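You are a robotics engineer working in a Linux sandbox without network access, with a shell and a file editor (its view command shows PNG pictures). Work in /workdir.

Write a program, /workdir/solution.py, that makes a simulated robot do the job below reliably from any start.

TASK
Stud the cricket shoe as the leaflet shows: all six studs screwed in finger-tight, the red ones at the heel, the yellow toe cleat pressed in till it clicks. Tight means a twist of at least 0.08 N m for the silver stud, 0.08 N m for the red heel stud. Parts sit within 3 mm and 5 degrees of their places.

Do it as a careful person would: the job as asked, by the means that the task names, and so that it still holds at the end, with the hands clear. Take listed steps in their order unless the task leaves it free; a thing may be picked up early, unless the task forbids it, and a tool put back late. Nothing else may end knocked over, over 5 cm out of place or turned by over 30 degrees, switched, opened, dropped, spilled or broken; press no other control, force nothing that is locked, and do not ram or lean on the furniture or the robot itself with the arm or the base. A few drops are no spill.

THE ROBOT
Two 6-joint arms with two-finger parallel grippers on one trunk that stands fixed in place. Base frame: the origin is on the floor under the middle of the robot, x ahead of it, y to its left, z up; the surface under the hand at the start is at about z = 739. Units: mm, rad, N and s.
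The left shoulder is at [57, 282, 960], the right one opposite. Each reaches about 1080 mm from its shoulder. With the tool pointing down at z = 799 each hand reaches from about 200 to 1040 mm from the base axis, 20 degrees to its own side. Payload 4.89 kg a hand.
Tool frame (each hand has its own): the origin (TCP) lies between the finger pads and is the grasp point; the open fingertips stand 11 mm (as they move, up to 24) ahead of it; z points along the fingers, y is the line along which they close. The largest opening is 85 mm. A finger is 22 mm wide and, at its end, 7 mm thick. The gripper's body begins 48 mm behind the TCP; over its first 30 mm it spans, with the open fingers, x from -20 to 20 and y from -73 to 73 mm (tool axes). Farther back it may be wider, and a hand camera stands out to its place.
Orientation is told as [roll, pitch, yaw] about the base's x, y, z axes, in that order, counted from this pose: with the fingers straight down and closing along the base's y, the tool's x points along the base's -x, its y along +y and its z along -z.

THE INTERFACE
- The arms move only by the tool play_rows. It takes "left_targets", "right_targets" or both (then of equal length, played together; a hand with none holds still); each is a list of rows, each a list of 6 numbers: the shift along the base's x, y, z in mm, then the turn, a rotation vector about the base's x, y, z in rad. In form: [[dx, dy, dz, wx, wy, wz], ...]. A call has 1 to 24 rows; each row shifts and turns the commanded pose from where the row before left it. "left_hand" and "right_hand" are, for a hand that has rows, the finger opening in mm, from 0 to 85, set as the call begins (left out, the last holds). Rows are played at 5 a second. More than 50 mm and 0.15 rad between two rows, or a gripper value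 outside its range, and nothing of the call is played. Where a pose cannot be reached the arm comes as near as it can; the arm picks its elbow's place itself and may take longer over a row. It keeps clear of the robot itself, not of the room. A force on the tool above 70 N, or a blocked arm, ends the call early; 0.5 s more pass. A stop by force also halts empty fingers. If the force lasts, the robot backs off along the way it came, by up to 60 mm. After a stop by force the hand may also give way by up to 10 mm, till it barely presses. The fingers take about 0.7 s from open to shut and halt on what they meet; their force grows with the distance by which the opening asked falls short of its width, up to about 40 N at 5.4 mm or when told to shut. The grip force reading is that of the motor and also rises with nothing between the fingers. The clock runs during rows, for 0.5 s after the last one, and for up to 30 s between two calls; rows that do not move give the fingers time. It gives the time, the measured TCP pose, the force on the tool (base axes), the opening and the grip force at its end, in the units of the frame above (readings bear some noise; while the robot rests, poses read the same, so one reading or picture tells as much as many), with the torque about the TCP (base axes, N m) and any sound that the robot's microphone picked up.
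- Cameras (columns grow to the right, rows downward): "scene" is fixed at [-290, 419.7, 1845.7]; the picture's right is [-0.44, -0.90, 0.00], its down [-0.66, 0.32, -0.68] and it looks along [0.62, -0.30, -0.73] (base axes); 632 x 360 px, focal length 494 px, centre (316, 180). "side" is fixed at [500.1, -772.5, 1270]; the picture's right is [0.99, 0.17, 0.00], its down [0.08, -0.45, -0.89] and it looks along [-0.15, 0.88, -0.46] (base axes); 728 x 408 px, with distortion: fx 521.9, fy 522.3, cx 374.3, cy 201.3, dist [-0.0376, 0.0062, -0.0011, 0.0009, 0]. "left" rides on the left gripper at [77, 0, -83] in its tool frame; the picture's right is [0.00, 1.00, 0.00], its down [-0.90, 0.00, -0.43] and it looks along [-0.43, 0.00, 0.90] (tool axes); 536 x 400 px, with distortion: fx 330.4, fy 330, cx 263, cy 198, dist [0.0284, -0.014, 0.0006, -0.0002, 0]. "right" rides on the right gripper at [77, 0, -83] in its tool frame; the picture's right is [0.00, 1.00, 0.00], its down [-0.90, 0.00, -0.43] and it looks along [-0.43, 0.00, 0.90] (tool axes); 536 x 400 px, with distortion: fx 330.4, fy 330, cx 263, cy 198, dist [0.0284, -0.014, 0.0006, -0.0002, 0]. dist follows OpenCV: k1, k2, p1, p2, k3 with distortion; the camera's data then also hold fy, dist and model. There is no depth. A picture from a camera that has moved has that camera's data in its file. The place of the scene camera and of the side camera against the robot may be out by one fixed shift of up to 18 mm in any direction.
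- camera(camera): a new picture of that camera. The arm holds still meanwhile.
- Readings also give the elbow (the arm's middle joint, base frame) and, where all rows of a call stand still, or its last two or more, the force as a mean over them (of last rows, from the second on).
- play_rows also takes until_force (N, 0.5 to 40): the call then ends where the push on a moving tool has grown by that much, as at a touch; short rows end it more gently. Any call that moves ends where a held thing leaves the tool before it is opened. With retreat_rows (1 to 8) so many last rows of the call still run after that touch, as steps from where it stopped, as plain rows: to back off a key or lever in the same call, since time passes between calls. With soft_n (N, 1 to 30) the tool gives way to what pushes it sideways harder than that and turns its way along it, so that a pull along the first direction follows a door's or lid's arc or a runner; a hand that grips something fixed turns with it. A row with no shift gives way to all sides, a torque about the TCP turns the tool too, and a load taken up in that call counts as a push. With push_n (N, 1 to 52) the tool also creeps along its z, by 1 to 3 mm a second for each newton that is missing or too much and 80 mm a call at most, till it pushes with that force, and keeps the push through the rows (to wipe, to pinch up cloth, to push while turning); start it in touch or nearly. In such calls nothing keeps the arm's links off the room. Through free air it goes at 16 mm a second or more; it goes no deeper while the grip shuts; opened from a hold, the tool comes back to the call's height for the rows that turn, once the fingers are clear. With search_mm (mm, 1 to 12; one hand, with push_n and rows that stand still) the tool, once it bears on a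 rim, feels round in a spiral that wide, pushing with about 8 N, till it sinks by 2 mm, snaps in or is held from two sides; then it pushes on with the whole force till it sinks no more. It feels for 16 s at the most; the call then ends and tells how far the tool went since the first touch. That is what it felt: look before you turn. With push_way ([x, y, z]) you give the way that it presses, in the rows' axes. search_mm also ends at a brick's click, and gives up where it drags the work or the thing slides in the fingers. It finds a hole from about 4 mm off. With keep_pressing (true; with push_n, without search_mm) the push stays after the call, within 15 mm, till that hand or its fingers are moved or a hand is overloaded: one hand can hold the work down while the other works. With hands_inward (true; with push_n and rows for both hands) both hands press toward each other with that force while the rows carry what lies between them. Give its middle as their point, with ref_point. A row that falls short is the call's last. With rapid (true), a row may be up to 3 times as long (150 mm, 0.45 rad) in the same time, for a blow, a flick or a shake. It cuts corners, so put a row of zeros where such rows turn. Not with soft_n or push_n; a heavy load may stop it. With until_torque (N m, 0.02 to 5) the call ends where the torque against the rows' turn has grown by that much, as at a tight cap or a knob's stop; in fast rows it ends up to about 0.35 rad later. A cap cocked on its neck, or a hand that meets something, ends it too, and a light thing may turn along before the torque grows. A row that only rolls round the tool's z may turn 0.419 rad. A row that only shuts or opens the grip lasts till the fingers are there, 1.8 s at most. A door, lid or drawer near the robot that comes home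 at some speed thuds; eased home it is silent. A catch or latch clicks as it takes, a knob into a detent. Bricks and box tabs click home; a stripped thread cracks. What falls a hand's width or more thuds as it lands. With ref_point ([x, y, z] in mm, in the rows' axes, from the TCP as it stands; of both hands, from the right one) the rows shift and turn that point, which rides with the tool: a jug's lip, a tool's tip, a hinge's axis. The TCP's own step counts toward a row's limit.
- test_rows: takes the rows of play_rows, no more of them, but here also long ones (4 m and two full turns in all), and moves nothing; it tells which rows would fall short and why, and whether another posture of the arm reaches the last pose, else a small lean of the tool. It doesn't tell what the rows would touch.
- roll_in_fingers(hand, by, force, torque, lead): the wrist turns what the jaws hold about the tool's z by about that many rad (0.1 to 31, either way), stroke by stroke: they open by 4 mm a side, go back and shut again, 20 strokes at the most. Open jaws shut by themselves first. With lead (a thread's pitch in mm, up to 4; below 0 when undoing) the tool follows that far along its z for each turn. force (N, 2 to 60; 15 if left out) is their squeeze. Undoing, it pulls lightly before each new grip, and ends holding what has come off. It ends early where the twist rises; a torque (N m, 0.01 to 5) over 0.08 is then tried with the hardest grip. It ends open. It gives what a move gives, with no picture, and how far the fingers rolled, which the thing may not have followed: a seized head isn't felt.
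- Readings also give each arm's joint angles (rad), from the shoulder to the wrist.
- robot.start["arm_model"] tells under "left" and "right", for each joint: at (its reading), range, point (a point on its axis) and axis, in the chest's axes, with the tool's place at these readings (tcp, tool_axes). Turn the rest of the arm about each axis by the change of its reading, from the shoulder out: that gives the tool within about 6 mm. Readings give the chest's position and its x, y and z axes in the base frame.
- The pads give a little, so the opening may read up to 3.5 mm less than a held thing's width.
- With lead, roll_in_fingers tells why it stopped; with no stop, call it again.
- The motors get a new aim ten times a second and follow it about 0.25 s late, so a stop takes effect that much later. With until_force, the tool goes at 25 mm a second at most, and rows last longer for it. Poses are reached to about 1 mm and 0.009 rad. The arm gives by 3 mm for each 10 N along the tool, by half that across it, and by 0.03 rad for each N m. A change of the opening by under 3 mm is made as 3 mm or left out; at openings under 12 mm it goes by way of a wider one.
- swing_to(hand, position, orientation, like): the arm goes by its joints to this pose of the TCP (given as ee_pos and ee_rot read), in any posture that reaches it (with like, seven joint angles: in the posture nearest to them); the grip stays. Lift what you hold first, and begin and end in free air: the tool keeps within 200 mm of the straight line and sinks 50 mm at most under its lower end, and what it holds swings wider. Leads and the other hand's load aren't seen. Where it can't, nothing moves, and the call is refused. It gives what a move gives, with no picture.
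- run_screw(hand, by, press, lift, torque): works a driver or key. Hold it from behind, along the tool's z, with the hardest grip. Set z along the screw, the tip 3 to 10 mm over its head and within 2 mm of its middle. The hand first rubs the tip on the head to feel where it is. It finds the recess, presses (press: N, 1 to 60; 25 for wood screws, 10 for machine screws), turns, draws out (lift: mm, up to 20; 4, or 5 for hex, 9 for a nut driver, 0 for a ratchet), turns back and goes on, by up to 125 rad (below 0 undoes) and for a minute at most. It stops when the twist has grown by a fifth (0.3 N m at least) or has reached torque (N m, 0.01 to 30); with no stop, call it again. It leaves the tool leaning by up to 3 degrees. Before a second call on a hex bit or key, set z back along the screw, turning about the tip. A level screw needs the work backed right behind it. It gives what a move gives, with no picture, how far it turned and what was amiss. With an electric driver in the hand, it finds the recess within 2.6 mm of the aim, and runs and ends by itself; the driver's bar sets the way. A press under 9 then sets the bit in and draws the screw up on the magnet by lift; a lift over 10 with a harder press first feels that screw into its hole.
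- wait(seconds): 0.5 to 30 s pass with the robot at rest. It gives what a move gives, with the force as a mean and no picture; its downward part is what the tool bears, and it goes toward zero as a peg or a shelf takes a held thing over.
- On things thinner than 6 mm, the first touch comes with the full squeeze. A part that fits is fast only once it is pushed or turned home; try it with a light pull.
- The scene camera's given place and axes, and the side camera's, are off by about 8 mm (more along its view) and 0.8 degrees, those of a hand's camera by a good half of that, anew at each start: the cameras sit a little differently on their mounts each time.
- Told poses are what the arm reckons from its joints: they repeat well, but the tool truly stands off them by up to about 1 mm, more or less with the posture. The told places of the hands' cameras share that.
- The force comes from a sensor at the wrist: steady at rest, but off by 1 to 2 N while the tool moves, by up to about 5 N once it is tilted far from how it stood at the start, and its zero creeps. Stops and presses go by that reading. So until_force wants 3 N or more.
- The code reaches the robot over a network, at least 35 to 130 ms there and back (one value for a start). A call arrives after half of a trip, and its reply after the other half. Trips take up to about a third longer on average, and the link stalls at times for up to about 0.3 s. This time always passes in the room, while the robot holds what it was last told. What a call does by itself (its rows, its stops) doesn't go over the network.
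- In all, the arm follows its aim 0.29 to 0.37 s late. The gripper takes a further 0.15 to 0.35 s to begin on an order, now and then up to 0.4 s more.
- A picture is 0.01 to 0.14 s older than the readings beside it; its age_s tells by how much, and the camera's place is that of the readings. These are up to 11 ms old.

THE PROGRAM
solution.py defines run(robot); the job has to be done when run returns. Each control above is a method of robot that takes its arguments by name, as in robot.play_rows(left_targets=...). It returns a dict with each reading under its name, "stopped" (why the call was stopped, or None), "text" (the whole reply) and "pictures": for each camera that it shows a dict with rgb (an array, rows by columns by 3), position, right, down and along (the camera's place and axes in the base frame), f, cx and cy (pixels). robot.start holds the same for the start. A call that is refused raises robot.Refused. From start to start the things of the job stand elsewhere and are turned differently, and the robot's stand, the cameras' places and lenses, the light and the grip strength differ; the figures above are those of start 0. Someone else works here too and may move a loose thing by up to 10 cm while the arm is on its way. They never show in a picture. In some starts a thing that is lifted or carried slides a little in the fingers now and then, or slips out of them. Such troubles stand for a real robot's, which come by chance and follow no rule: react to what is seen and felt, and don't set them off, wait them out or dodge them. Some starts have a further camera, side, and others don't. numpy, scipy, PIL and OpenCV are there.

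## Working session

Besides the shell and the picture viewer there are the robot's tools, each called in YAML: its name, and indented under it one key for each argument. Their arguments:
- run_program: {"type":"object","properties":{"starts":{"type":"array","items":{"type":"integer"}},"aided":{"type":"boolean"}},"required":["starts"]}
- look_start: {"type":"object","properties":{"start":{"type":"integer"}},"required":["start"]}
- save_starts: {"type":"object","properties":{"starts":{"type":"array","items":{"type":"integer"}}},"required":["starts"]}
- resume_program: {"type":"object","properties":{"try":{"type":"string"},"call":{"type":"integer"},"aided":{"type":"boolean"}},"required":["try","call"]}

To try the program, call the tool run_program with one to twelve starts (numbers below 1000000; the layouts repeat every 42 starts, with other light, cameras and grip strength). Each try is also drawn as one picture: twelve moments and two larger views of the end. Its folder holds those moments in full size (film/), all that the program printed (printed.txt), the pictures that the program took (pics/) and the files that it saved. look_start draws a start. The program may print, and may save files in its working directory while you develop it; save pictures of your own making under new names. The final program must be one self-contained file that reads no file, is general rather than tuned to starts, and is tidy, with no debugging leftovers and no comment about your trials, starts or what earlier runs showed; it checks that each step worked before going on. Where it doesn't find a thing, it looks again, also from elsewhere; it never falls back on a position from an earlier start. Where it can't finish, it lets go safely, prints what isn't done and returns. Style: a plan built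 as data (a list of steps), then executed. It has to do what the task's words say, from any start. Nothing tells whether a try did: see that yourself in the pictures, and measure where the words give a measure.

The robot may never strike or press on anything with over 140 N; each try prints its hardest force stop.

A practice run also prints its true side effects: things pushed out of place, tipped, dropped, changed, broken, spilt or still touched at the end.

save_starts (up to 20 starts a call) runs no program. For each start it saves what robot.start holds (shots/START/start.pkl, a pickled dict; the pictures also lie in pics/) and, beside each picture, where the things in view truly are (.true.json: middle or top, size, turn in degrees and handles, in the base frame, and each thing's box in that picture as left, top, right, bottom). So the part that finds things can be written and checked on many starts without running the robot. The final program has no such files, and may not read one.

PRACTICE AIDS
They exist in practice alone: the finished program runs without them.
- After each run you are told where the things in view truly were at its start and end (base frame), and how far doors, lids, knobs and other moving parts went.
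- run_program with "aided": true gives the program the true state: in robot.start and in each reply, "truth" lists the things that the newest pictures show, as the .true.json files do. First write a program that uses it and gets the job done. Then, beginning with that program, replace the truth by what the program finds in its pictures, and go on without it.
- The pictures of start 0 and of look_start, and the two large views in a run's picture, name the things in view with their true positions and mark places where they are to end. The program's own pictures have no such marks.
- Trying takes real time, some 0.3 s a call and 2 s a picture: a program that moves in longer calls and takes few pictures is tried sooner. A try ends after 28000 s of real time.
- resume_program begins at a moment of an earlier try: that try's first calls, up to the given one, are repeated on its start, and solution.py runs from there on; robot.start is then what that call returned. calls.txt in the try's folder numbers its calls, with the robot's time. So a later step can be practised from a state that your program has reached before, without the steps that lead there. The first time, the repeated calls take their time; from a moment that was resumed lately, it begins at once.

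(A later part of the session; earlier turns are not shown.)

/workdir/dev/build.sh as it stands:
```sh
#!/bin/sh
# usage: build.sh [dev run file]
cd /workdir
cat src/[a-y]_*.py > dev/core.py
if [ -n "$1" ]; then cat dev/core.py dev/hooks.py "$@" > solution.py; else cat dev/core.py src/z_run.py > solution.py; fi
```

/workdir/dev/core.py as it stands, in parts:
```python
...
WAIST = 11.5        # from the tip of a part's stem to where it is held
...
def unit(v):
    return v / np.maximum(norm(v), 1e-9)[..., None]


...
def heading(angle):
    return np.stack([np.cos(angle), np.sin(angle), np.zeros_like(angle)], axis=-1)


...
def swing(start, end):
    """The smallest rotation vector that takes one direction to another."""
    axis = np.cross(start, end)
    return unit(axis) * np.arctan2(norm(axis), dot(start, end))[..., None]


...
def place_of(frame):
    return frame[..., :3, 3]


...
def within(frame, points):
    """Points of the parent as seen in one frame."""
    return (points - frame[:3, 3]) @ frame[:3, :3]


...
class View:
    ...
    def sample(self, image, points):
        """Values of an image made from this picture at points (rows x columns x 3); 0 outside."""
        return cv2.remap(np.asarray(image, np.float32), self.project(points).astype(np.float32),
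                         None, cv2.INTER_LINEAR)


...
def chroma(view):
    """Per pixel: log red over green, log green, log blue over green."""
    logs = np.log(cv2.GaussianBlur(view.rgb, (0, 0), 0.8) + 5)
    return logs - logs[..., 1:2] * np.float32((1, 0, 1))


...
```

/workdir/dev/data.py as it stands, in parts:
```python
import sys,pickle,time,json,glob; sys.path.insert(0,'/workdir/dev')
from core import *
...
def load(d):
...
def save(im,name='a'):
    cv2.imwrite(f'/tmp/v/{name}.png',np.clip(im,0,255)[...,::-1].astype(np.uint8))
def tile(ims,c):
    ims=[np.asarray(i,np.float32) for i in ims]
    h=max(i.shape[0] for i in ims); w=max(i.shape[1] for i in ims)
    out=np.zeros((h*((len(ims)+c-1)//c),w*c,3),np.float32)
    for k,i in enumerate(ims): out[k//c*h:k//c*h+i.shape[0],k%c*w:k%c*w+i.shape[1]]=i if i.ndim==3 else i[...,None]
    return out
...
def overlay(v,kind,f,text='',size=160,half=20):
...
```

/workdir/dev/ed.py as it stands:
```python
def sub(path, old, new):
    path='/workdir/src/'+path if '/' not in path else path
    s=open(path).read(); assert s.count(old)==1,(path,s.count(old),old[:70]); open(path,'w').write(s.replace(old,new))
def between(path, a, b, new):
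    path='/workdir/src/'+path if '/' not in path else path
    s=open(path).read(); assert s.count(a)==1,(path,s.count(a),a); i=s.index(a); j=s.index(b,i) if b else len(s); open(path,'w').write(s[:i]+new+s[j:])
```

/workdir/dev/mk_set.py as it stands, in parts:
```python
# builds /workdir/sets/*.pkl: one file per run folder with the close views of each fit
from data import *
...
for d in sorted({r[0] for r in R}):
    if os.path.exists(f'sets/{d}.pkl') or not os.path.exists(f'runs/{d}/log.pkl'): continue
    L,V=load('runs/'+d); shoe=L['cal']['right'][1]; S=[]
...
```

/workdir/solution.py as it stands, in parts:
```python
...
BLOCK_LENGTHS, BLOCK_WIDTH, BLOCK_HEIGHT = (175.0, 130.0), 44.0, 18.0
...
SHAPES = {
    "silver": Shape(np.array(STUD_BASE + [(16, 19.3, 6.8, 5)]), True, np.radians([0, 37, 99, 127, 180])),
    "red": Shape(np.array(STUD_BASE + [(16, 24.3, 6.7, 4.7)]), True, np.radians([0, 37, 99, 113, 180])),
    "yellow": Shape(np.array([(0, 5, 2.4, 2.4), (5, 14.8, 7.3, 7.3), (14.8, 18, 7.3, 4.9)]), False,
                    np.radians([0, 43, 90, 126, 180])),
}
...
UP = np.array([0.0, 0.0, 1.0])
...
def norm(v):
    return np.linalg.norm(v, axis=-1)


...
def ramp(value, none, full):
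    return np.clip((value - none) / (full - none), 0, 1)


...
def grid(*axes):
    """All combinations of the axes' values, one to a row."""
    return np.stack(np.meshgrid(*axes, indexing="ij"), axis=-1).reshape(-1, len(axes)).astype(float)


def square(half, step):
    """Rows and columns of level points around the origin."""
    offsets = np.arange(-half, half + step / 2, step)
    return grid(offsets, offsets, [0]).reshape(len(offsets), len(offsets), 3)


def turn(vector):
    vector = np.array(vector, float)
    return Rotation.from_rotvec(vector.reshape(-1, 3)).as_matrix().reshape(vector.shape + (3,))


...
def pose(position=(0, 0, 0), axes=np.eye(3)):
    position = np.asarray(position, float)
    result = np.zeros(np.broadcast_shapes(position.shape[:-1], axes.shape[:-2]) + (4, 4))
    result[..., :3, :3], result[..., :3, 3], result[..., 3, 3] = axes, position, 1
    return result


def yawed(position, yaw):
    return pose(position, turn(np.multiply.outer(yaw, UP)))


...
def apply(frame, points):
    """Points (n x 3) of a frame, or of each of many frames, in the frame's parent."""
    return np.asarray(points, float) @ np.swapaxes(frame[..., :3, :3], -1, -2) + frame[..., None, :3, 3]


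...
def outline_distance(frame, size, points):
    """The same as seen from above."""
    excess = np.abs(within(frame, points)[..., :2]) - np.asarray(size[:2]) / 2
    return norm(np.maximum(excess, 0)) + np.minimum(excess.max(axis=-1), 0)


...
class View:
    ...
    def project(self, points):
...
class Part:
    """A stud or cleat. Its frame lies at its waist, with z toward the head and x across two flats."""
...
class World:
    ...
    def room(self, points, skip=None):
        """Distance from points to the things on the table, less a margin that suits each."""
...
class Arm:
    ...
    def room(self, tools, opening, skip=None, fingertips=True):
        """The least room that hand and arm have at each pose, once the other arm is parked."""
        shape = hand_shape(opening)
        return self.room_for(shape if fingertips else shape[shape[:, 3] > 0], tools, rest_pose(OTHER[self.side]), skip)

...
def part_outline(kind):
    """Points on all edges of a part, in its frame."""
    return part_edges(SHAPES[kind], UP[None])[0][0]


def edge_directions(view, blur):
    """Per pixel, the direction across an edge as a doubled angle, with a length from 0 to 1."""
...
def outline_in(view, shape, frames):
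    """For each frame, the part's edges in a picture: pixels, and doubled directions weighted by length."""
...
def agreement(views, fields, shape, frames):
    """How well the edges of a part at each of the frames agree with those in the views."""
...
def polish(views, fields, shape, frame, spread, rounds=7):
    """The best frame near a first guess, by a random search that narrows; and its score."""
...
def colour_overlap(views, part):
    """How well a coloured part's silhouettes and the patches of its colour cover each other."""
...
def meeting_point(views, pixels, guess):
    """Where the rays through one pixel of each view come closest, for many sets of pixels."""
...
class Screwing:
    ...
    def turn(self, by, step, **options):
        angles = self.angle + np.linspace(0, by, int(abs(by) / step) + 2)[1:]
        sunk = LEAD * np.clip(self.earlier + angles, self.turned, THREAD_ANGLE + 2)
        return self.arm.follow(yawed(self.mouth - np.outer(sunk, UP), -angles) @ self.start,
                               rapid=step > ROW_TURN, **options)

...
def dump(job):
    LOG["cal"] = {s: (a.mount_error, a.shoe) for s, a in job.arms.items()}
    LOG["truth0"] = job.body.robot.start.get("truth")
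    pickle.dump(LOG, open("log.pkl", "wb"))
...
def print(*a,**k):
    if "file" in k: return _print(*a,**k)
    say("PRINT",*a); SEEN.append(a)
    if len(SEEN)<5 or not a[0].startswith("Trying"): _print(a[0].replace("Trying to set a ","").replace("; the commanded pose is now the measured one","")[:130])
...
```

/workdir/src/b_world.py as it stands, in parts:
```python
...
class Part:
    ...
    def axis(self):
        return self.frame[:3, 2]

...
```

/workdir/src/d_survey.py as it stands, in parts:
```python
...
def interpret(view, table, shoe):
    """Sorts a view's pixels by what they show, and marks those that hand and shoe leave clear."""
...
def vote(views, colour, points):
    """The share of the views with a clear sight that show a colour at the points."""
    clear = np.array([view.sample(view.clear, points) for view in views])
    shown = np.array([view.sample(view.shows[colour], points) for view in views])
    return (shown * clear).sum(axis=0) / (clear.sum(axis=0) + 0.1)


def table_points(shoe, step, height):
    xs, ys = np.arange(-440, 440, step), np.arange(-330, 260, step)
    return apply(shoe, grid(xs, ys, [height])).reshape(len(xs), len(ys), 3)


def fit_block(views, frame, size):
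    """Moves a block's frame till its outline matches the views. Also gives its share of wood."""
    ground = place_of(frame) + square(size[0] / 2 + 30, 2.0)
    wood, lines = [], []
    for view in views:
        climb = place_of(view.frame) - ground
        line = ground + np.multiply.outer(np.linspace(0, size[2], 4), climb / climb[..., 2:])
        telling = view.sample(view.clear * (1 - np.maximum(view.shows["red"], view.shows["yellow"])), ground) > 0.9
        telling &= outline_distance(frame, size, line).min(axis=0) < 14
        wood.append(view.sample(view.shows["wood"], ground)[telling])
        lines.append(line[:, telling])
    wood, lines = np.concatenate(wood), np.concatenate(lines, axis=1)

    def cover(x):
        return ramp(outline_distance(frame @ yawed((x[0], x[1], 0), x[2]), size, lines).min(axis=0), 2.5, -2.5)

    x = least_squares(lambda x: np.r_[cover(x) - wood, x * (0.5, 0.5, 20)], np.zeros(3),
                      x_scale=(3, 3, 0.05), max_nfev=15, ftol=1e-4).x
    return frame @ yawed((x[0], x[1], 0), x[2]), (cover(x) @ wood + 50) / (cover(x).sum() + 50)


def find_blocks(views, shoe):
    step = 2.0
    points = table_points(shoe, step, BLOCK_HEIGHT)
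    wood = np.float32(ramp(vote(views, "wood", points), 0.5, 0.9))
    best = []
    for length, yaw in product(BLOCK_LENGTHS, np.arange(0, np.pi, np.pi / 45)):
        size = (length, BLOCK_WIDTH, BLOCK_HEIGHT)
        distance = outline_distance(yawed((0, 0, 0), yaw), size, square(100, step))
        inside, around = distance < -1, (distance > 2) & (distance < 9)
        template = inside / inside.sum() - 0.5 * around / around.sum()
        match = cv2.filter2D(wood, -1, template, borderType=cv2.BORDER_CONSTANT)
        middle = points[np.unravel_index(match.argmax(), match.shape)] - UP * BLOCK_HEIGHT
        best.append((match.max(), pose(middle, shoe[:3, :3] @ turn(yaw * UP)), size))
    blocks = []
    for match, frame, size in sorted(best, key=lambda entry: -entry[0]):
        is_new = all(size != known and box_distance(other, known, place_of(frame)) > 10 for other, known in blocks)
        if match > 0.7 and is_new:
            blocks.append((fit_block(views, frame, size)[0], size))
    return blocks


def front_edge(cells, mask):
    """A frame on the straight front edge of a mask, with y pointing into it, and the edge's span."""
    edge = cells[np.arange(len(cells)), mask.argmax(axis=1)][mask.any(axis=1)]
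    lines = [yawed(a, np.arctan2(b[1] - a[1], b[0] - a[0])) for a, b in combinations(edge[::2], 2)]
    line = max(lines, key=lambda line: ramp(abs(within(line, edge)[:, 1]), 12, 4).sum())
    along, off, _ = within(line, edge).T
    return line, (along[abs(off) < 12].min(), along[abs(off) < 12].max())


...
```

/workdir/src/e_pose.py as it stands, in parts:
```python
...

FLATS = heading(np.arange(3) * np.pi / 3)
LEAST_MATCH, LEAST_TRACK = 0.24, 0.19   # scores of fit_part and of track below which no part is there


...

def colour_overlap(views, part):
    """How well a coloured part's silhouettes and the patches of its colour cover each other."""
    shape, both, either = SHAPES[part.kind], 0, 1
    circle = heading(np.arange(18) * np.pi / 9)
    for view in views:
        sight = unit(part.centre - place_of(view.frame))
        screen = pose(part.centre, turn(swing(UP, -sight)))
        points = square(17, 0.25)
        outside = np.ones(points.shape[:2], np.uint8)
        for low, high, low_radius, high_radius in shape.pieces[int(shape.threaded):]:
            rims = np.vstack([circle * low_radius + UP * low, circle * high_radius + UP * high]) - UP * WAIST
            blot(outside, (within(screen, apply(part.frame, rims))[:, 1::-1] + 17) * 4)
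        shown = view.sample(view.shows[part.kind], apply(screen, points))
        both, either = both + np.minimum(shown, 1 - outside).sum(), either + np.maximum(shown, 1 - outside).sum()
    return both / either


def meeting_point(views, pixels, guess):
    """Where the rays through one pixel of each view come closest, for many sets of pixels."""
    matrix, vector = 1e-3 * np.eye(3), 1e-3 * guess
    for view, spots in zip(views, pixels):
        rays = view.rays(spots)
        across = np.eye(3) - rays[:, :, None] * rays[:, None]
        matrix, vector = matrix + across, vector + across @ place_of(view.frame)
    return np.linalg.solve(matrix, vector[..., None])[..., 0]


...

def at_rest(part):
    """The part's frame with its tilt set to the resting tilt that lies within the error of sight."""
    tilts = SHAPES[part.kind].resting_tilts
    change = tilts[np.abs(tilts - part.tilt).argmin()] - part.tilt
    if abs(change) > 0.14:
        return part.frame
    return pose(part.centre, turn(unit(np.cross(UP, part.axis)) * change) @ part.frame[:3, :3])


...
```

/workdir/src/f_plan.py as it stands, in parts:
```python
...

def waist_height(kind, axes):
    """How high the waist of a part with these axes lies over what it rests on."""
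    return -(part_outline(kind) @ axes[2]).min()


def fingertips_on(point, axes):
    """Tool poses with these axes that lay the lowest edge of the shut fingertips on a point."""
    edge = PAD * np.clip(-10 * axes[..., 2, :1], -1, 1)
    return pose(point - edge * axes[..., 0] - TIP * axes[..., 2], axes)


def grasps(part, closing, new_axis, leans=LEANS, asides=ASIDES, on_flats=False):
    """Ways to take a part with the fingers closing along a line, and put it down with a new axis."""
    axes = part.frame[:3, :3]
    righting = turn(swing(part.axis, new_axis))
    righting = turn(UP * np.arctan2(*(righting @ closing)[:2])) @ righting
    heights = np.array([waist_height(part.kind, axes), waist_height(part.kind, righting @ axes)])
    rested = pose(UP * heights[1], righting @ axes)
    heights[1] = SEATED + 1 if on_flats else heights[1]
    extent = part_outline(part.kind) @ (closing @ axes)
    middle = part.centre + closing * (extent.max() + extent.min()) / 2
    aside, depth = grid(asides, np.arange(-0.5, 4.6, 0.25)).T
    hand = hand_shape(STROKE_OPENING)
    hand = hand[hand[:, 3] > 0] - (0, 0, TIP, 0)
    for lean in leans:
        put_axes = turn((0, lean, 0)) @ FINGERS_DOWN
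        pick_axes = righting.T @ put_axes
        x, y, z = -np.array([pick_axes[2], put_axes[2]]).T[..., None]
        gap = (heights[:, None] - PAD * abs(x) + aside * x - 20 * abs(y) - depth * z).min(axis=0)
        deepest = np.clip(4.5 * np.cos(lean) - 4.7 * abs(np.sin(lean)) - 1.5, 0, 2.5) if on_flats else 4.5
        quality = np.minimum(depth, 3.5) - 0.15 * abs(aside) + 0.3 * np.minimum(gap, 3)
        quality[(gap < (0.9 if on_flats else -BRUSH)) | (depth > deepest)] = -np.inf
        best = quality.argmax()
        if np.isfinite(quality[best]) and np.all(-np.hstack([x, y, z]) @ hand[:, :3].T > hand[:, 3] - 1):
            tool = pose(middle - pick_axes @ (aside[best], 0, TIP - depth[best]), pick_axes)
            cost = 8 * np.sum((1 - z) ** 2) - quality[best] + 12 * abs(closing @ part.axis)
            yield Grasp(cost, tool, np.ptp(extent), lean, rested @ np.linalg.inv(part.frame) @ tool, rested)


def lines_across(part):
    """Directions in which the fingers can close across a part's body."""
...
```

```bash
cd /workdir && cat > /tmp/e3.py <<'E'
import sys; sys.path.insert(0,'/workdir/dev')
from ed import *
between('d_survey.py','def find_blocks','def front_edge','''def find_blocks(views, shoe):
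    """Frames and sizes of the wooden blocks; the long one goes first, since the short one fits into it."""
    step = 2.0
    points = table_points(shoe, step, BLOCK_HEIGHT)
    wood, blocks = np.float32(ramp(vote(views, "wood", points), 0.5, 0.9)), []
    for length in BLOCK_LENGTHS:
        size, best = (length, BLOCK_WIDTH, BLOCK_HEIGHT), []
        for yaw in np.arange(0, np.pi, np.pi / 45):
            distance = outline_distance(yawed((0, 0, 0), yaw), size, square(100, step))
            inside, around = distance < -1, (distance > 2) & (distance < 9)
            template = inside / inside.sum() - 0.5 * around / around.sum()
            match = cv2.filter2D(wood, -1, template, borderType=cv2.BORDER_CONSTANT)
            middle = points[np.unravel_index(match.argmax(), match.shape)] - UP * BLOCK_HEIGHT
            best.append((match.max(), pose(middle, shoe[:3, :3] @ turn(yaw * UP))))
        match, frame = max(best, key=lambda entry: entry[0])
        if match > 0.7:
            blocks.append((fit_block(views, frame, size), size))
            wood[outline_distance(frame, size, points) < 4] = 0
    return blocks


''')
sub('d_survey.py',' Also gives its share of wood.','')
sub('d_survey.py',', (cover(x) @ wood + 50) / (cover(x).sum() + 50)','')
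E
python /tmp/e3.py; sh dev/build.sh; python dev/lint.py solution.py
cat > dev/t_cands.py <<'E'
# runs the candidate search of fit_part on the saved sets and stores all polished candidates
from data import *
from multiprocessing import Pool
cv2.setNumThreads(1)
def cands(views, kind, guess, table_z):
    shape = SHAPES[kind]
    angles = [(yaw, tilt, spin) for tilt in np.r_[shape.resting_tilts, np.radians([18, 60, 78, 152])]
              for yaw in np.arange(0, 2 * np.pi if np.sin(tilt) > 0.1 else np.pi / 3, np.pi / 15)
              for spin in ((0, np.pi / 6) if shape.threaded and 0 < tilt < 1.2 else (0,))]
    frames = pose(guess, Rotation.from_euler("ZYZ", angles).as_matrix())
    shifts, spots = np.float32(grid(range(-12, 13), range(-12, 13))), []
    coarse, fine = ([edge_directions(view, blur) for view in views] for blur in (0.9, 0.4))
    for view, field in zip(views, coarse):
        best = [np.argmax(cv2.remap(field, pixels[shown] + shifts[:, None], None, cv2.INTER_NEAREST)
                          .reshape(len(shifts), -1) @ weights[shown].ravel())
                for pixels, weights in zip(*outline_in(view, shape, frames)) for shown in [norm(weights) > 0]]
        spots.append(view.project(guess) + shifts[best])
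    frames[:, :3, 3] = meeting_point(views, spots, guess)
    scores, results = agreement(views, coarse, shape, frames), []
    for _ in range(8):
        frame = frames[scores.argmax()]
        scores[frames[:, :3, 2] @ frame[:3, 2] > 0.96] = -1
        frame, score = polish(views, fine, shape, frame, (0.25, 0.25, 0.5, 0.06, 0.06, 0.06))
        unrest = np.abs(shape.resting_tilts - Part(kind, frame).tilt).min()
        gap = abs(apply(frame, part_outline(kind))[:, 2].min() - table_z)
        o = 1 if kind == "silver" else colour_overlap(views, Part(kind, frame))
        results.append((score * o**3*(1 - 0.07 * ramp(unrest, 0.06, 0.2) - 0.15 * ramp(gap, 1.2, 3)), frame,score,o,gap))
    return sorted(results,key=lambda r:-r[0])
def one(f):
    out=[]
    for s in pickle.load(open(f,'rb')):
        if s['kind']=='red' or not s['truth'] or not s['first'] or s['kind']=='silver' and s['match']>.47 and s['truth']['tilt']==0: continue
        for v in s['views']: interpret(v,v.table,s['shoe'])
        out.append((s['d'],s['n'],s['kind'],s['truth'],cands(s['views'],s['kind'],s['guess'],s['shoe'][2,3])))
    return out
if __name__=='__main__':
    with Pool(2) as p: R=sum(p.map(one,sorted(glob.glob('sets/*.pkl')),1),[])
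    pickle.dump(R,open('/tmp/cands.pkl','wb'))
E
time python dev/t_cands.py
cat > /tmp/s3.py <<'E'
import sys; sys.path.insert(0,'/workdir/dev')
from data import *
R=pickle.load(open('/tmp/cands.pkl','rb')); G={}
for d,n,k,t,c in R:
    riv=[r for r in c if r[1][:3,2]@c[0][1][:3,2]<.9]; q=riv[0][0]/c[0][0] if riv else 0
    G.setdefault((k,t['tilt']),[]).append(q)
    if q>.93 or abs(np.degrees(Part(k,c[0][1]).tilt)-t['tilt'])>10: print(d,n,k,t['tilt'],[(round(np.degrees(Part(k,r[1]).tilt)),*np.round(r[2:],2).tolist()) for r in c[:5]])
for k,g in sorted(G.items()): print(k,len(g),np.percentile(g,[50,90,100]))
E
python /tmp/s3.py
```

```text
def run
long lines []
024_start16 38 silver 99 [(31, 0.26, 1.0, 8.83), (23, 0.26, 1.0, 7.7), (2, 0.24, 1.0, 7.64), (12, 0.26, 1.0, 11.89), (41, 0.23, 1.0, 4.01)]
024_start16 98 yellow 0 [(1, 0.51, 0.9, 0.28), (1, 0.51, 0.9, 0.11), (2, 0.51, 0.9, 0.13), (3, 0.5, 0.9, 0.03), (2, 0.51, 0.9, 0.24)]
028_start22 106 yellow 90 [(17, 0.45, 0.82, 0.95), (15, 0.44, 0.82, 1.09), (14, 0.45, 0.82, 1.36), (14, 0.44, 0.82, 1.58), (155, 0.44, 0.8, 1.34)]
028_start22 110 yellow 90 [(5, 0.42, 0.81, 2.64), (6, 0.43, 0.81, 2.65), (8, 0.43, 0.8, 3.04), (19, 0.43, 0.81, 3.24), (14, 0.43, 0.8, 3.39)]
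034_start31 77 yellow 90 [(22, 0.24, 0.61, 4.23), (5, 0.23, 0.57, 4.29), (7, 0.23, 0.56, 3.6), (10, 0.19, 0.58, 3.97), (149, 0.22, 0.54, 2.01)]
034_start37 63 yellow 90 [(8, 0.41, 0.82, 0.81), (8, 0.41, 0.82, 0.97), (179, 0.37, 0.82, 1.0), (159, 0.4, 0.81, 0.04), (22, 0.4, 0.81, 1.07)]
035_start4201 44 silver 99 [(4, 0.34, 1.0, 6.42), (33, 0.33, 1.0, 6.67), (11, 0.34, 1.0, 7.88), (8, 0.32, 1.0, 6.55), (10, 0.33, 1.0, 9.19)]
036_start4207 88 yellow 90 [(38, 0.41, 0.84, 1.32), (37, 0.41, 0.84, 1.27), (3, 0.41, 0.83, 1.57), (5, 0.41, 0.81, 1.44), (5, 0.41, 0.8, 2.06)]
036_start4210 17 silver 99 [(6, 0.25, 1.0, 1.29), (37, 0.23, 1.0, 0.48), (11, 0.24, 1.0, 0.2), (27, 0.22, 1.0, 1.14), (24, 0.22, 1.0, 1.05)]
036_start4213 29 silver 99 [(28, 0.19, 1.0, 0.85), (38, 0.19, 1.0, 1.65), (20, 0.18, 1.0, 0.92), (21, 0.2, 1.0, 4.02), (3, 0.18, 1.0, 2.75)]
036_start4217 64 silver 99 [(34, 0.29, 1.0, 3.73), (36, 0.26, 1.0, 5.13), (33, 0.25, 1.0, 10.73), (31, 0.25, 1.0, 8.83), (14, 0.25, 1.0, 11.36)]
('silver', 0) 25 [0.62 0.66 0.79]
('silver', 37) 6 [0.58 0.64 0.67]
('silver', 99) 92 [0.63 0.85 0.97]
('silver', 127) 2 [0.73 0.73 0.73]
('silver', 180) 2 [0.61 0.63 0.64]
('yellow', 0) 57 [0.81 0.87 0.96]
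('yellow', 44) 1 [0.68 0.68 0.68]
('yellow', 90) 98 [0.61 0.76 0.97]
('yellow', 126) 2 [0.81 0.86 0.87]
real	3m47.075s
user	7m21.099s
sys	0m7.065s
```

```bash
cd /workdir && cat > /tmp/s4.py <<'E'
import sys; sys.path.insert(0,'/workdir/dev')
from data import *
ims=[]
for d,n in (('028_start22',106),('028_start22',110),('034_start37',63),('036_start4207',88),('034_start31',77),('036_start4217',64),('036_start4210',17),('024_start16',38),('035_start4201',44),('036_start4213',29)):
    s=[s for s in pickle.load(open(f'sets/{d}.pkl','rb')) if s['n']==n][0]; V=s['views']; k=s['kind']; sh=SHAPES[k]
    for v in V: interpret(v,v.table,s['shoe'])
    c=np.array(s['truth']['centre']); R=Rotation.from_euler('ZYZ',[(y,sh.resting_tilts[2],0) for y in np.arange(0,6.28,.1)]).as_matrix()
    F=pose(c+R[:,:,2]*(WAIST-sh.pieces[-1,1]/2),R); fine=[edge_directions(v,.4) for v in V]; co=[edge_directions(v,.9) for v in V]
    sc=agreement(V,co,sh,F)
    if k!='silver': sc=np.array([colour_overlap(V,Part(k,f)) for f in F])
    f,m=max((polish(V,fine,sh,F[i],(.4,.4,.5,.06,.06,.06)) for i in np.argsort(sc)[-6:]),key=lambda r:r[1])
    print(d,n,'guess err',s['guess']-place_of(f),'tilt',round(np.degrees(Part(k,f).tilt)),'edge %.2f'%m,'coarse %.2f'%agreement(V,co,sh,f[None])[0],k!='silver' and round(colour_overlap(V,Part(k,f)),2),[norm(v.project(s['guess'])-v.project(place_of(f))).round() for v in V])
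    if d[:3]!='028' and d not in('034_start37','036_start4207'): ims+=[overlay(v,k,f,'%s %d'%(d[9:],norm(place_of(v.frame)-place_of(f))),170) for v in V]
save(tile(ims,6))
E
python /tmp/s4.py | cut -c1-330
```

```text
028_start22 106 guess err [ 0.94 -1.31  2.23] tilt 90 edge 0.43 coarse 0.37 0.89 [np.float64(3.0), np.float64(2.0), np.float64(4.0)]
028_start22 110 guess err [ 0.25 -0.13  2.45] tilt 93 edge 0.41 coarse 0.35 0.88 [np.float64(1.0), np.float64(2.0), np.float64(2.0)]
034_start37 63 guess err [ 0.73 -0.23  1.49] tilt 90 edge 0.40 coarse 0.33 0.89 [np.float64(2.0), np.float64(2.0), np.float64(2.0)]
036_start4207 88 guess err [ 0.21 -0.06  1.51] tilt 89 edge 0.42 coarse 0.36 0.9 [np.float64(1.0), np.float64(2.0), np.float64(2.0)]Traceback (most recent call last):
  File "/tmp/s4.py", line 7, in <module>
    c=np.array(s['truth']['centre']); R=Rotation.from_euler('ZYZ',[(y,sh.resting_tilts[2],0) for y in np.arange(0,6.28,.1)]).as_matrix()
               ~~~~~~~~~~^^^^^^^^^^
TypeError: 'NoneType' object is not subscriptable
```

View /tmp/v/a.png

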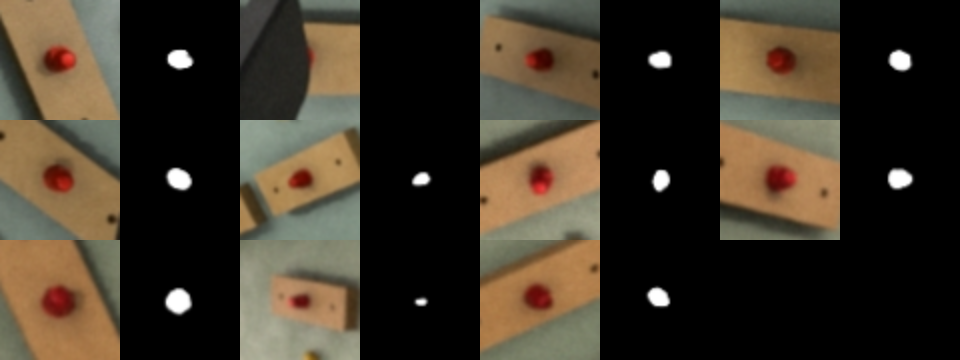

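```bash
cd /workdir && sed -i "s/if s\['n'\]==n\]/if s['n']==n and s['truth']]/" /tmp/s4.py && sed -i 's/norm(v.project(s\[.guess.\])-v.project(place_of(f))).round()/int(norm(v.project(s["guess"])-v.project(place_of(f))))/' /tmp/s4.py && python /tmp/s4.py | cut -c1-330 | tail -6
```

```text
034_start31 77 guess err [1.19 0.11 3.39] tilt 91 edge 0.33 coarse 0.28 0.62 [2, 4, 3]
036_start4217 64 guess err [-0.21 -0.53  2.95] tilt 98 edge 0.27 coarse 0.22 False [0, 3, 3]
036_start4210 17 guess err [ 2.05 -0.97  2.02] tilt 100 edge 0.27 coarse 0.22 False [4, 5, 4]
024_start16 38 guess err [-0.13  0.53  2.11] tilt 100 edge 0.36 coarse 0.24 False [1, 2, 1]
035_start4201 44 guess err [-0.98  0.54  2.76] tilt 100 edge 0.35 coarse 0.25 False [1, 2, 1]
036_start4213 29 guess err [-0.4   2.06  2.57] tilt 97 edge 0.14 coarse 0.10 False [4, 5, 1]
```

View /tmp/v/a.png

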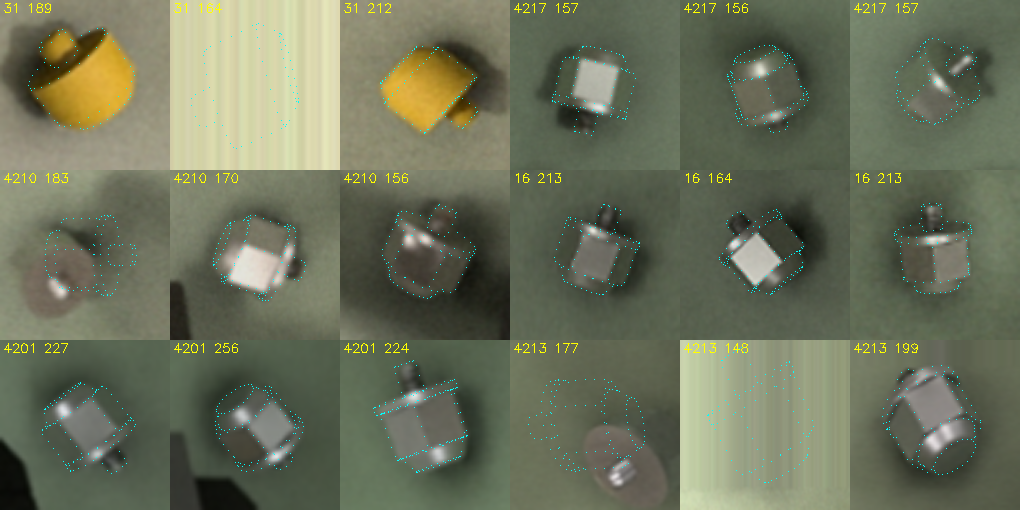

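```bash
cd /workdir && cat > /tmp/e4.py <<'E'
import sys; sys.path.insert(0,'/workdir/dev')
from ed import *
between('e_pose.py','def meeting_point','def at_rest','''def waist_height(kind, axes):
    """How high the waist of a part with these axes lies over what it rests on."""
    return -(part_outline(kind) @ axes[2]).min()


def plausibility(kind, axes, height):
    """A weight that favours the ways in which a part comes to rest on the bare table."""
    unrest = np.abs(SHAPES[kind].resting_tilts - Part(kind, pose(axes=axes)).tilt).min()
    return 1 - 0.07 * ramp(unrest, 0.06, 0.2) - 0.15 * ramp(abs(height - waist_height(kind, axes)), 1.2, 3)


def best_places(views, kind, frames, table_z):
    """Shifts frames that share one place to where each matches the views best. Also gives the scores."""
    guess, reach = place_of(frames[0]), np.arange(-15, 16)
    places = guess + grid(*[np.arange(-6.5, 6.6, 0.5)] * 2, range(-8, 9))
    shifts, scores, lengths = np.float32(grid(reach, reach)), 0, 0
    for view in views:
        field = edge_directions(view, 0.7)
        outlines, weights = outline_in(view, SHAPES[kind], frames)
        matches = np.float32([cv2.remap(field, pixels[shown] + shifts[:, None], None, cv2.INTER_LINEAR)
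                              .reshape(len(reach), len(reach), -1) @ weight[shown].ravel()
                              for pixels, weight, shown in zip(outlines, weights, norm(weights) > 0)])
        cells = np.rint(view.project(places) - view.project(guess)).astype(int).clip(reach[0], reach[-1]) - reach[0]
        scores, lengths = scores + matches[:, cells[:, 0], cells[:, 1]], lengths + norm(weights).sum(axis=1)
    for row, frame in zip(scores, frames):
        row *= plausibility(kind, frame[:3, :3], places[:, 2] - table_z)
    return pose(places[scores.argmax(axis=1)], frames[:, :3, :3]), scores.max(axis=1) / np.sqrt(lengths)


def fit_part(views, kind, guess, table_z):
    """The frame of a part that lies within a few mm of a guess, and how well it matches."""
    def colour_weight(frame):
        return 1 if kind == "silver" else colour_overlap(views, Part(kind, frame)) ** 3

    shape = SHAPES[kind]
    tilts = np.r_[shape.resting_tilts, np.radians([18, 60, 78, 152])]
    angles = np.array([(yaw, tilt, spin) for tilt in tilts
                       for yaw in np.arange(0, 2 * np.pi if np.sin(tilt) > 0.1 else np.pi / 3, np.pi / 15)
                       for spin in ((0, np.pi / 6) if shape.threaded and 0 < tilt < 1.2 else (0,))])
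    frames, scores = best_places(views, kind, pose(guess, Rotation.from_euler("ZYZ", angles).as_matrix()), table_z)
    scores *= [colour_weight(frame) for frame in frames]
    fields, results = [edge_directions(view, 0.4) for view in views], []
    for tilt in (*tilts, *shape.resting_tilts[1:-1]):
        frame = frames[np.where(angles[:, 1] == tilt, scores, -np.inf).argmax()]
        scores[(angles[:, 1] == tilt) & (frames[:, :3, 2] @ frame[:3, 2] > 0.9)] = -np.inf
        frame, score = polish(views, fields, shape, frame, (0.25, 0.25, 0.5, 0.06, 0.06, 0.06))
        results.append((score * colour_weight(frame) * plausibility(kind, frame[:3, :3], frame[2, 3] - table_z), frame))
    fit_part.results = results
    _, frame = max(results, key=lambda result: result[0])
    return polish(views, fields, shape, frame, (0.12, 0.12, 0.3, 0.03, 0.03, 0.03))


''')
between('f_plan.py','def waist_height','def fingertips_on','')
E
python /tmp/e4.py; sh dev/build.sh; python dev/lint.py solution.py
cat > dev/t_cands.py <<'E'
# runs fit_part (with a temporary "fit_part.results = results" line) on the saved sets
from data import *
from multiprocessing import Pool
cv2.setNumThreads(1)
def one(f):
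    out=[]
    for s in pickle.load(open(f,'rb')):
        if not s['truth'] or not s['first'] or s['first']['tilt']!=s['truth']['tilt'] or s['kind'][0] not in sys.argv[1]: continue
        if len(sys.argv)<3 and s['kind']=='silver' and s['match']>.47 and s['truth']['tilt']==0: continue
        if any(np.abs(v.project(s['guess'])-(268,200)).max()>180 for v in s['views']): continue
        for v in s['views']: interpret(v,v.table,s['shoe'])
        t=time.time(); f,m=fit_part(s['views'],s['kind'],s['guess'],s['shoe'][2,3])
        out.append((s['d'],s['n'],s['kind'],s['truth'],sorted(fit_part.results,key=lambda r:-r[0]),f,m,s['match'],place_of(f)-s['guess'],f[2,3]-s['shoe'][2,3]-waist_height(s['kind'],f[:3,:3]),time.time()-t))
    return out
with Pool(2) as p: R=sum(p.map(one,sorted(glob.glob('sets/*.pkl')),1),[])
pickle.dump(R,open('/tmp/cands.pkl','wb')); G={}
for d,n,k,t,c,f,m,m0,off,gap,dt in R:
    riv=[r for r in c if r[1][:3,2]@c[0][1][:3,2]<.9]; q=riv[0][0]/c[0][0] if riv else 0
    G.setdefault((k,t['tilt']),[]).append((q,m-m0,dt))
    if q>.9 or abs(np.degrees(Part(k,f).tilt)-t['tilt'])>8 or m<m0-.02: print(d,n,k,t['tilt'],'%.2f %.2f gap %.1f'%(m,m0,gap),[(round(np.degrees(Part(k,r[1]).tilt)),round(float(r[0]),2)) for r in c[:6]])
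for k,g in sorted(G.items()): g=np.array(g); print(k,len(g),np.percentile(g[:,0],[50,90,100]),np.percentile(g[:,1],[0,50,100]),'%.1fs'%g[:,2].mean())
print(np.percentile([r[8] for r in R],[0,1,99,100],axis=0).T)
E
time python dev/t_cands.py s
```

```text
local best_places row
local best_places row
def run
long lines []
028_start18 34 silver 99 0.31 0.31 gap 0.0 [(103, 0.31), (33, 0.28), (78, 0.26), (63, 0.25), (17, 0.24), (10, 0.24)]
035_start4206 53 silver 99 0.36 0.35 gap -0.1 [(94, 0.36), (7, 0.33), (16, 0.31), (22, 0.31), (31, 0.28), (131, 0.27)]
035_start4209 39 silver 99 0.32 0.32 gap -0.6 [(44, 0.31), (97, 0.31), (50, 0.3), (36, 0.29), (2, 0.28), (17, 0.27)]
036_start4217 64 silver 99 0.27 0.29 gap -1.2 [(99, 0.27), (36, 0.25), (33, 0.25), (121, 0.21), (30, 0.2), (93, 0.2)]
('silver', 0) 25 [0.67 0.74 0.78] [-0.01  0.    0.01] 3.3s
('silver', 37) 6 [0.64 0.71 0.72] [-0.01 -0.    0.  ] 3.3s
('silver', 99) 88 [0.67 0.85 1.  ] [-0.02  0.    0.1 ] 3.3s
('silver', 127) 2 [0.73 0.73 0.73] [-0.01 -0.    0.  ] 3.3s
('silver', 180) 1 [0.58 0.58 0.58] [-0. -0. -0.] 3.2s
[[-3.98 -3.29  3.18  3.28]
 [-3.61 -3.3   2.72  2.91]
 [-3.3  -3.13  2.73  2.99]]
real	3m22.525s
user	6m37.742s
sys	0m3.652s
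```

```bash
cd /workdir && cat > /tmp/s5.py <<'E'
import sys; sys.path.insert(0,'/workdir/dev')
from data import *
R=pickle.load(open('/tmp/cands.pkl','rb'))
def render(part,screen):
    shape=SHAPES[part.kind]; im=np.zeros((137,137),np.float32); F=[]
    for k,(low,high,r0,r1) in enumerate(shape.pieces):
        n=6 if k==2 else 18; c=heading((np.arange(n+1)+.5)*2*np.pi/n)
        a,b=(within(screen,apply(part.frame,c*r+UP*(h-WAIST))) for r,h in((r0,low),(r1,high)))
        F.append([a[::-1],b]+[np.array([a[i],a[i+1],b[i+1],b[i]]) for i in range(n)])
    for faces in F[::1 if part.axis@screen[:3,2]>0 else -1]:
        for f in faces:
            n=unit(np.cross(f[1]-f[0],f[2]-f[1]))
            if n[2]>0: cv2.fillConvexPoly(im,np.rint((f[:,1::-1]+17)*4).astype(np.int32),float((2*n[2]*n-UP)@screen[2,:3])*.5+.5)
    return im
ims=[]
pick=[r for r in R if (r[0],r[1]) in(('028_start18',34),('035_start4206',53),('035_start4209',39),('036_start4217',64),('036_start4210',37))]+[[r for r in R if r[3]['tilt']==t][0] for t in(0,37,127,180)]
for d,n,k,t,c,f,*_ in pick:
    s=[s for s in pickle.load(open(f'sets/{d}.pkl','rb')) if s['n']==n and s['truth']][0]
    f=min(c,key=lambda r:abs(np.degrees(Part(k,r[1]).tilt)-t['tilt'])//8)[1]
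    for v in s['views']:
        interpret(v,v.table,s['shoe']); p=Part(k,f); screen=pose(p.centre,turn(swing(UP,unit(place_of(v.frame)-p.centre)))); P=apply(screen,square(17,.25))
        im=v.sample(v.rgb,P); ims+=[im*240/im.max(),render(p,screen)*255,np.dstack([1-v.sample(v.shows['table'],P),v.sample(v.shows['silver'],P),v.sample(v.shows['silver'],P)])*255]
save(tile([i[12:-12,12:-12] for i in ims],9))
E
python /tmp/s5.py
```

```text
(no output)
```

View /tmp/v/a.png

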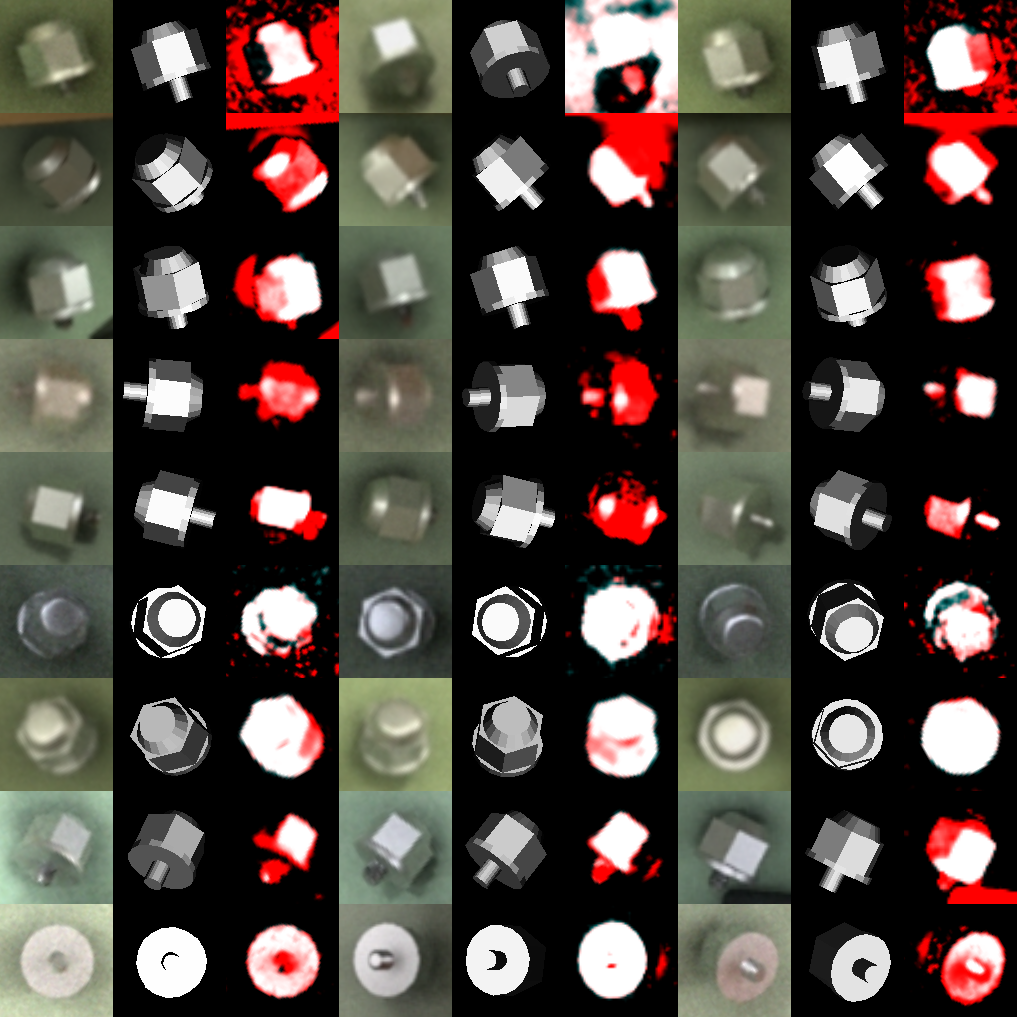

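```bash
cd /workdir && cat > /tmp/s6.py <<'E'
import sys; sys.path.insert(0,'/workdir/dev')
from data import *
R=pickle.load(open('/tmp/cands.pkl','rb'))
def render(part,screen,lo,hi):
    shape=SHAPES[part.kind]; im=np.zeros((137,137),np.float32); F=[]
    for k,(low,high,r0,r1) in enumerate(shape.pieces):
        n=6 if k==2 else 18; c=heading((np.arange(n+1)+.5)*2*np.pi/n)
        a,b=(within(screen,apply(part.frame,c*r+UP*(h-WAIST))) for r,h in((r0,low),(r1,high)))
        F.append([a[::-1],b]+[np.array([a[i],a[i+1],b[i+1],b[i]]) for i in range(n)])
    for faces in F[::1 if part.axis@screen[:3,2]>0 else -1]:
        for f in faces:
            n=unit(np.cross(f[1]-f[0],f[2]-f[1]))
            if n[2]>0: cv2.fillConvexPoly(im,np.rint((f[:,1::-1]+17)*4).astype(np.int32),float(ramp((2*n[2]*n-UP)@screen[2,:3],lo,hi)))
    return cv2.GaussianBlur(im,(0,0),2.5)
def r2(V,p,lo,hi):
    a=b=0
    for v in V:
        screen=pose(p.centre,turn(swing(UP,unit(place_of(v.frame)-p.centre)))); Q=square(17,.25); keep=(norm(Q)<15); keep[::2]=False; keep[:,::2]=False
        X=v.sample(v.ch,apply(screen,Q))[keep]; y=render(p,screen,lo,hi)[keep]; X=X-X.mean(0); y=y-y.mean()
        a+=y@X@np.linalg.lstsq(X,y,rcond=None)[0]; b+=y@y
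    return a/b
O=[]; cache={}
for d,n,k,t,c,f,*_ in R:
    if d not in cache: cache={d:pickle.load(open(f'sets/{d}.pkl','rb'))}
    s=[s for s in cache[d] if s['n']==n and s['truth']][0]; V=s['views']
    for v in V: v.ch=chroma(v)
    good=min(c,key=lambda r:abs(np.degrees(Part(k,r[1]).tilt)-t['tilt'])//8)
    cs=[good]+[r for r in c if r[1][:3,2]@good[1][:3,2]<.9]
    O.append((d,n,t['tilt'],np.array([[r[0],np.degrees(Part(k,r[1]).tilt)]+[r2(V,Part(k,r[1]),*q) for q in((-.3,.1),(-.2,.4),(-.3,.9))] for r in cs])))
pickle.dump(O,open('/tmp/r2.pkl','wb'))
for j in(2,3,4):
    for pw in(0,1,2):
        print(j,pw,{T:np.percentile([(a[1:,0]*a[1:,j]**pw).max()/(a[0,0]*a[0,j]**pw) for _,_,t,a in O if t==T],[50,90,100]).round(2).tolist() for T in(0,37,99,127,180)})
    print('  true r2',np.percentile([a[0,j] for *_,a in O],[0,5,50,100]))
E
time python /tmp/s6.py
```

```text
2 0 {0: [0.67, 0.74, 0.78], 37: [0.64, 0.71, 0.72], 99: [0.67, 0.85, 1.0], 127: [0.73, 0.73, 0.73], 180: [0.58, 0.58, 0.58]}
2 1 {0: [0.62, 0.71, 0.81], 37: [0.53, 0.64, 0.66], 99: [0.48, 0.63, 0.82], 127: [0.58, 0.58, 0.58], 180: [0.34, 0.34, 0.34]}
2 2 {0: [0.59, 0.73, 0.89], 37: [0.41, 0.64, 0.67], 99: [0.38, 0.49, 0.71], 127: [0.46, 0.46, 0.46], 180: [0.22, 0.22, 0.22]}
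  true r2 [0.36 0.43 0.84 0.93]
3 0 {0: [0.67, 0.74, 0.78], 37: [0.64, 0.71, 0.72], 99: [0.67, 0.85, 1.0], 127: [0.73, 0.73, 0.73], 180: [0.58, 0.58, 0.58]}
3 1 {0: [0.65, 0.76, 0.84], 37: [0.52, 0.67, 0.67], 99: [0.48, 0.61, 0.81], 127: [0.54, 0.55, 0.55], 180: [0.31, 0.31, 0.31]}
3 2 {0: [0.67, 0.88, 0.96], 37: [0.41, 0.69, 0.71], 99: [0.38, 0.53, 0.7], 127: [0.43, 0.44, 0.45], 180: [0.17, 0.17, 0.17]}
  true r2 [0.39 0.43 0.81 0.91]
4 0 {0: [0.67, 0.74, 0.78], 37: [0.64, 0.71, 0.72], 99: [0.67, 0.85, 1.0], 127: [0.73, 0.73, 0.73], 180: [0.58, 0.58, 0.58]}
4 1 {0: [0.66, 0.77, 0.83], 37: [0.53, 0.65, 0.66], 99: [0.49, 0.64, 0.82], 127: [0.53, 0.53, 0.53], 180: [0.31, 0.31, 0.31]}
4 2 {0: [0.69, 0.91, 0.94], 37: [0.45, 0.66, 0.69], 99: [0.4, 0.56, 0.72], 127: [0.46, 0.46, 0.46], 180: [0.18, 0.18, 0.18]}
  true r2 [0.36 0.42 0.79 0.9 ]
real	0m37.057s
user	0m36.717s
sys	0m0.480s
```

```bash
cd /workdir && (time python dev/t_cands.py y) 2>&1 | tail -12; cp src/e_pose.py /tmp/e_pose_iou.py; cat > /tmp/e5.py <<'E'
import sys; sys.path.insert(0,'/workdir/dev')
from ed import *
between('e_pose.py','def colour_overlap','def waist_height','''def portrait(part, screen):
    """Where on a screen a part stands out from the table; bare metal does only where it mirrors the room."""
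    shape, frame = SHAPES[part.kind], np.linalg.inv(screen) @ part.frame
    image = np.zeros(2 * np.array(SCREEN.shape[:2]), np.float32)
    for k, (low, high, low_radius, high_radius) in list(enumerate(shape.pieces))[::1 if frame[2, 2] > 0 else -1]:
        around = heading(np.pi / 6 + np.linspace(0, 2 * np.pi, 7 if shape.threaded and k == 2 else 19))
        a, b = apply(frame, [around * low_radius + UP * (low - WAIST), around * high_radius + UP * (high - WAIST)])
        faces = [a, b, *np.stack([a[:-1], a[1:], b[1:], b[:-1]], axis=1)]
        normals = np.vstack([-frame[:3, 2], frame[:3, 2], unit(np.cross(a[1:] - a[:-1], b[1:] - a[1:]))])
        is_bare = part.kind == "silver" or shape.threaded and k == 0
        shades = np.maximum(ramp((2 * normals[:, 2:] * normals - UP) @ screen[2, :3], -0.3, 0.1), not is_bare)
        for face, normal, shade in zip(faces, normals, shades):
            if normal[2] > 0:
                cv2.fillConvexPoly(image, np.rint(4 * (face - SCREEN[0, 0])[:, 1::-1]).astype(np.int32), shade)
    return cv2.GaussianBlur(image, (0, 0), 2.5)[::2, ::2]


def likeness(views, colours, part):
    """How far the colours around a part follow its portraits, from 0 to 1."""
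    explained = total = 1e-9
    near = norm(SCREEN) < 16
    for view, image in zip(views, colours):
        screen = pose(part.centre, turn(swing(UP, place_of(view.frame) - part.centre)))
        seen, drawn = (a[near] - a[near].mean(axis=0)
                       for a in (view.sample(image, apply(screen, SCREEN)), portrait(part, screen)))
        explained, total = explained + drawn @ seen @ np.linalg.lstsq(seen, drawn, rcond=None)[0], total + drawn @ drawn
    return explained / total


''')
sub('e_pose.py','''FLATS = heading(np.arange(3) * np.pi / 3)
''','''FLATS = heading(np.arange(3) * np.pi / 3)
SCREEN = square(16, 0.5)
''')
sub('e_pose.py','''        return 1 if kind == "silver" else colour_overlap(views, Part(kind, frame)) ** 3

    shape = SHAPES[kind]
''','''        return likeness(views, colours, Part(kind, frame)) ** (1 if kind == "silver" else 5)

    shape, colours = SHAPES[kind], [chroma(view) for view in views]
''')
E
python /tmp/e5.py; sh dev/build.sh; python dev/lint.py solution.py
```

```text
028_start22 106 yellow 90 0.43 0.45 gap 0.5 [(90, 0.3), (87, 0.29), (18, 0.23), (14, 0.23), (63, 0.22), (153, 0.22)]
('yellow', 0) 57 [0.81 0.88 0.96] [-0.01  0.    0.01] 2.3s
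('yellow', 44) 1 [0.74 0.74 0.74] [0. 0. 0.] 2.2s
('yellow', 90) 97 [0.64 0.76 0.9 ] [-0.02  0.    0.01] 2.2s
('yellow', 126) 2 [0.81 0.86 0.87] [-0. -0.  0.] 2.3s
[[-2.76 -1.95  2.16  2.25]
 [-2.35 -2.15  1.91  2.09]
 [-3.56 -3.46  2.91  3.  ]]

real	3m3.318s
user	5m54.323s
sys	0m2.921s
local best_places row
local best_places row
def run
long lines []
```

```bash
cd /workdir && (time python dev/t_cands.py y) 2>&1 | tail -12
```

```text
028_start24 129 yellow 0 0.57 0.57 gap -0.8 [(3, 0.53), (2, 0.53), (175, 0.48), (162, 0.34), (23, 0.29), (23, 0.28)]
('yellow', 0) 57 [0.82 0.87 0.91] [-0.01  0.    0.02] 2.1s
('yellow', 44) 1 [0.74 0.74 0.74] [0. 0. 0.] 2.3s
('yellow', 90) 97 [0.56 0.69 0.85] [-0.02  0.    0.01] 2.1s
('yellow', 126) 2 [0.76 0.79 0.8 ] [-0. -0.  0.] 2.1s
[[-2.76 -1.95  2.16  2.25]
 [-2.35 -2.14  1.92  2.09]
 [-3.56 -3.46  2.91  3.  ]]

real	2m54.287s
user	5m36.473s
sys	0m3.140s
```

```bash
cd /workdir && (time python dev/t_cands.py r) 2>&1 | tail -22
```

```text
Still running in the background as job /tmp/bash_jobs.1000/c207d8545e84 (pid 9647).
```

```bash
cd /workdir && (time python dev/t_cands.py s all) 2>&1 | tail -22
```

```text
Still running in the background as job /tmp/bash_jobs.1000/ae05e9697d62 (pid 9672).
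```

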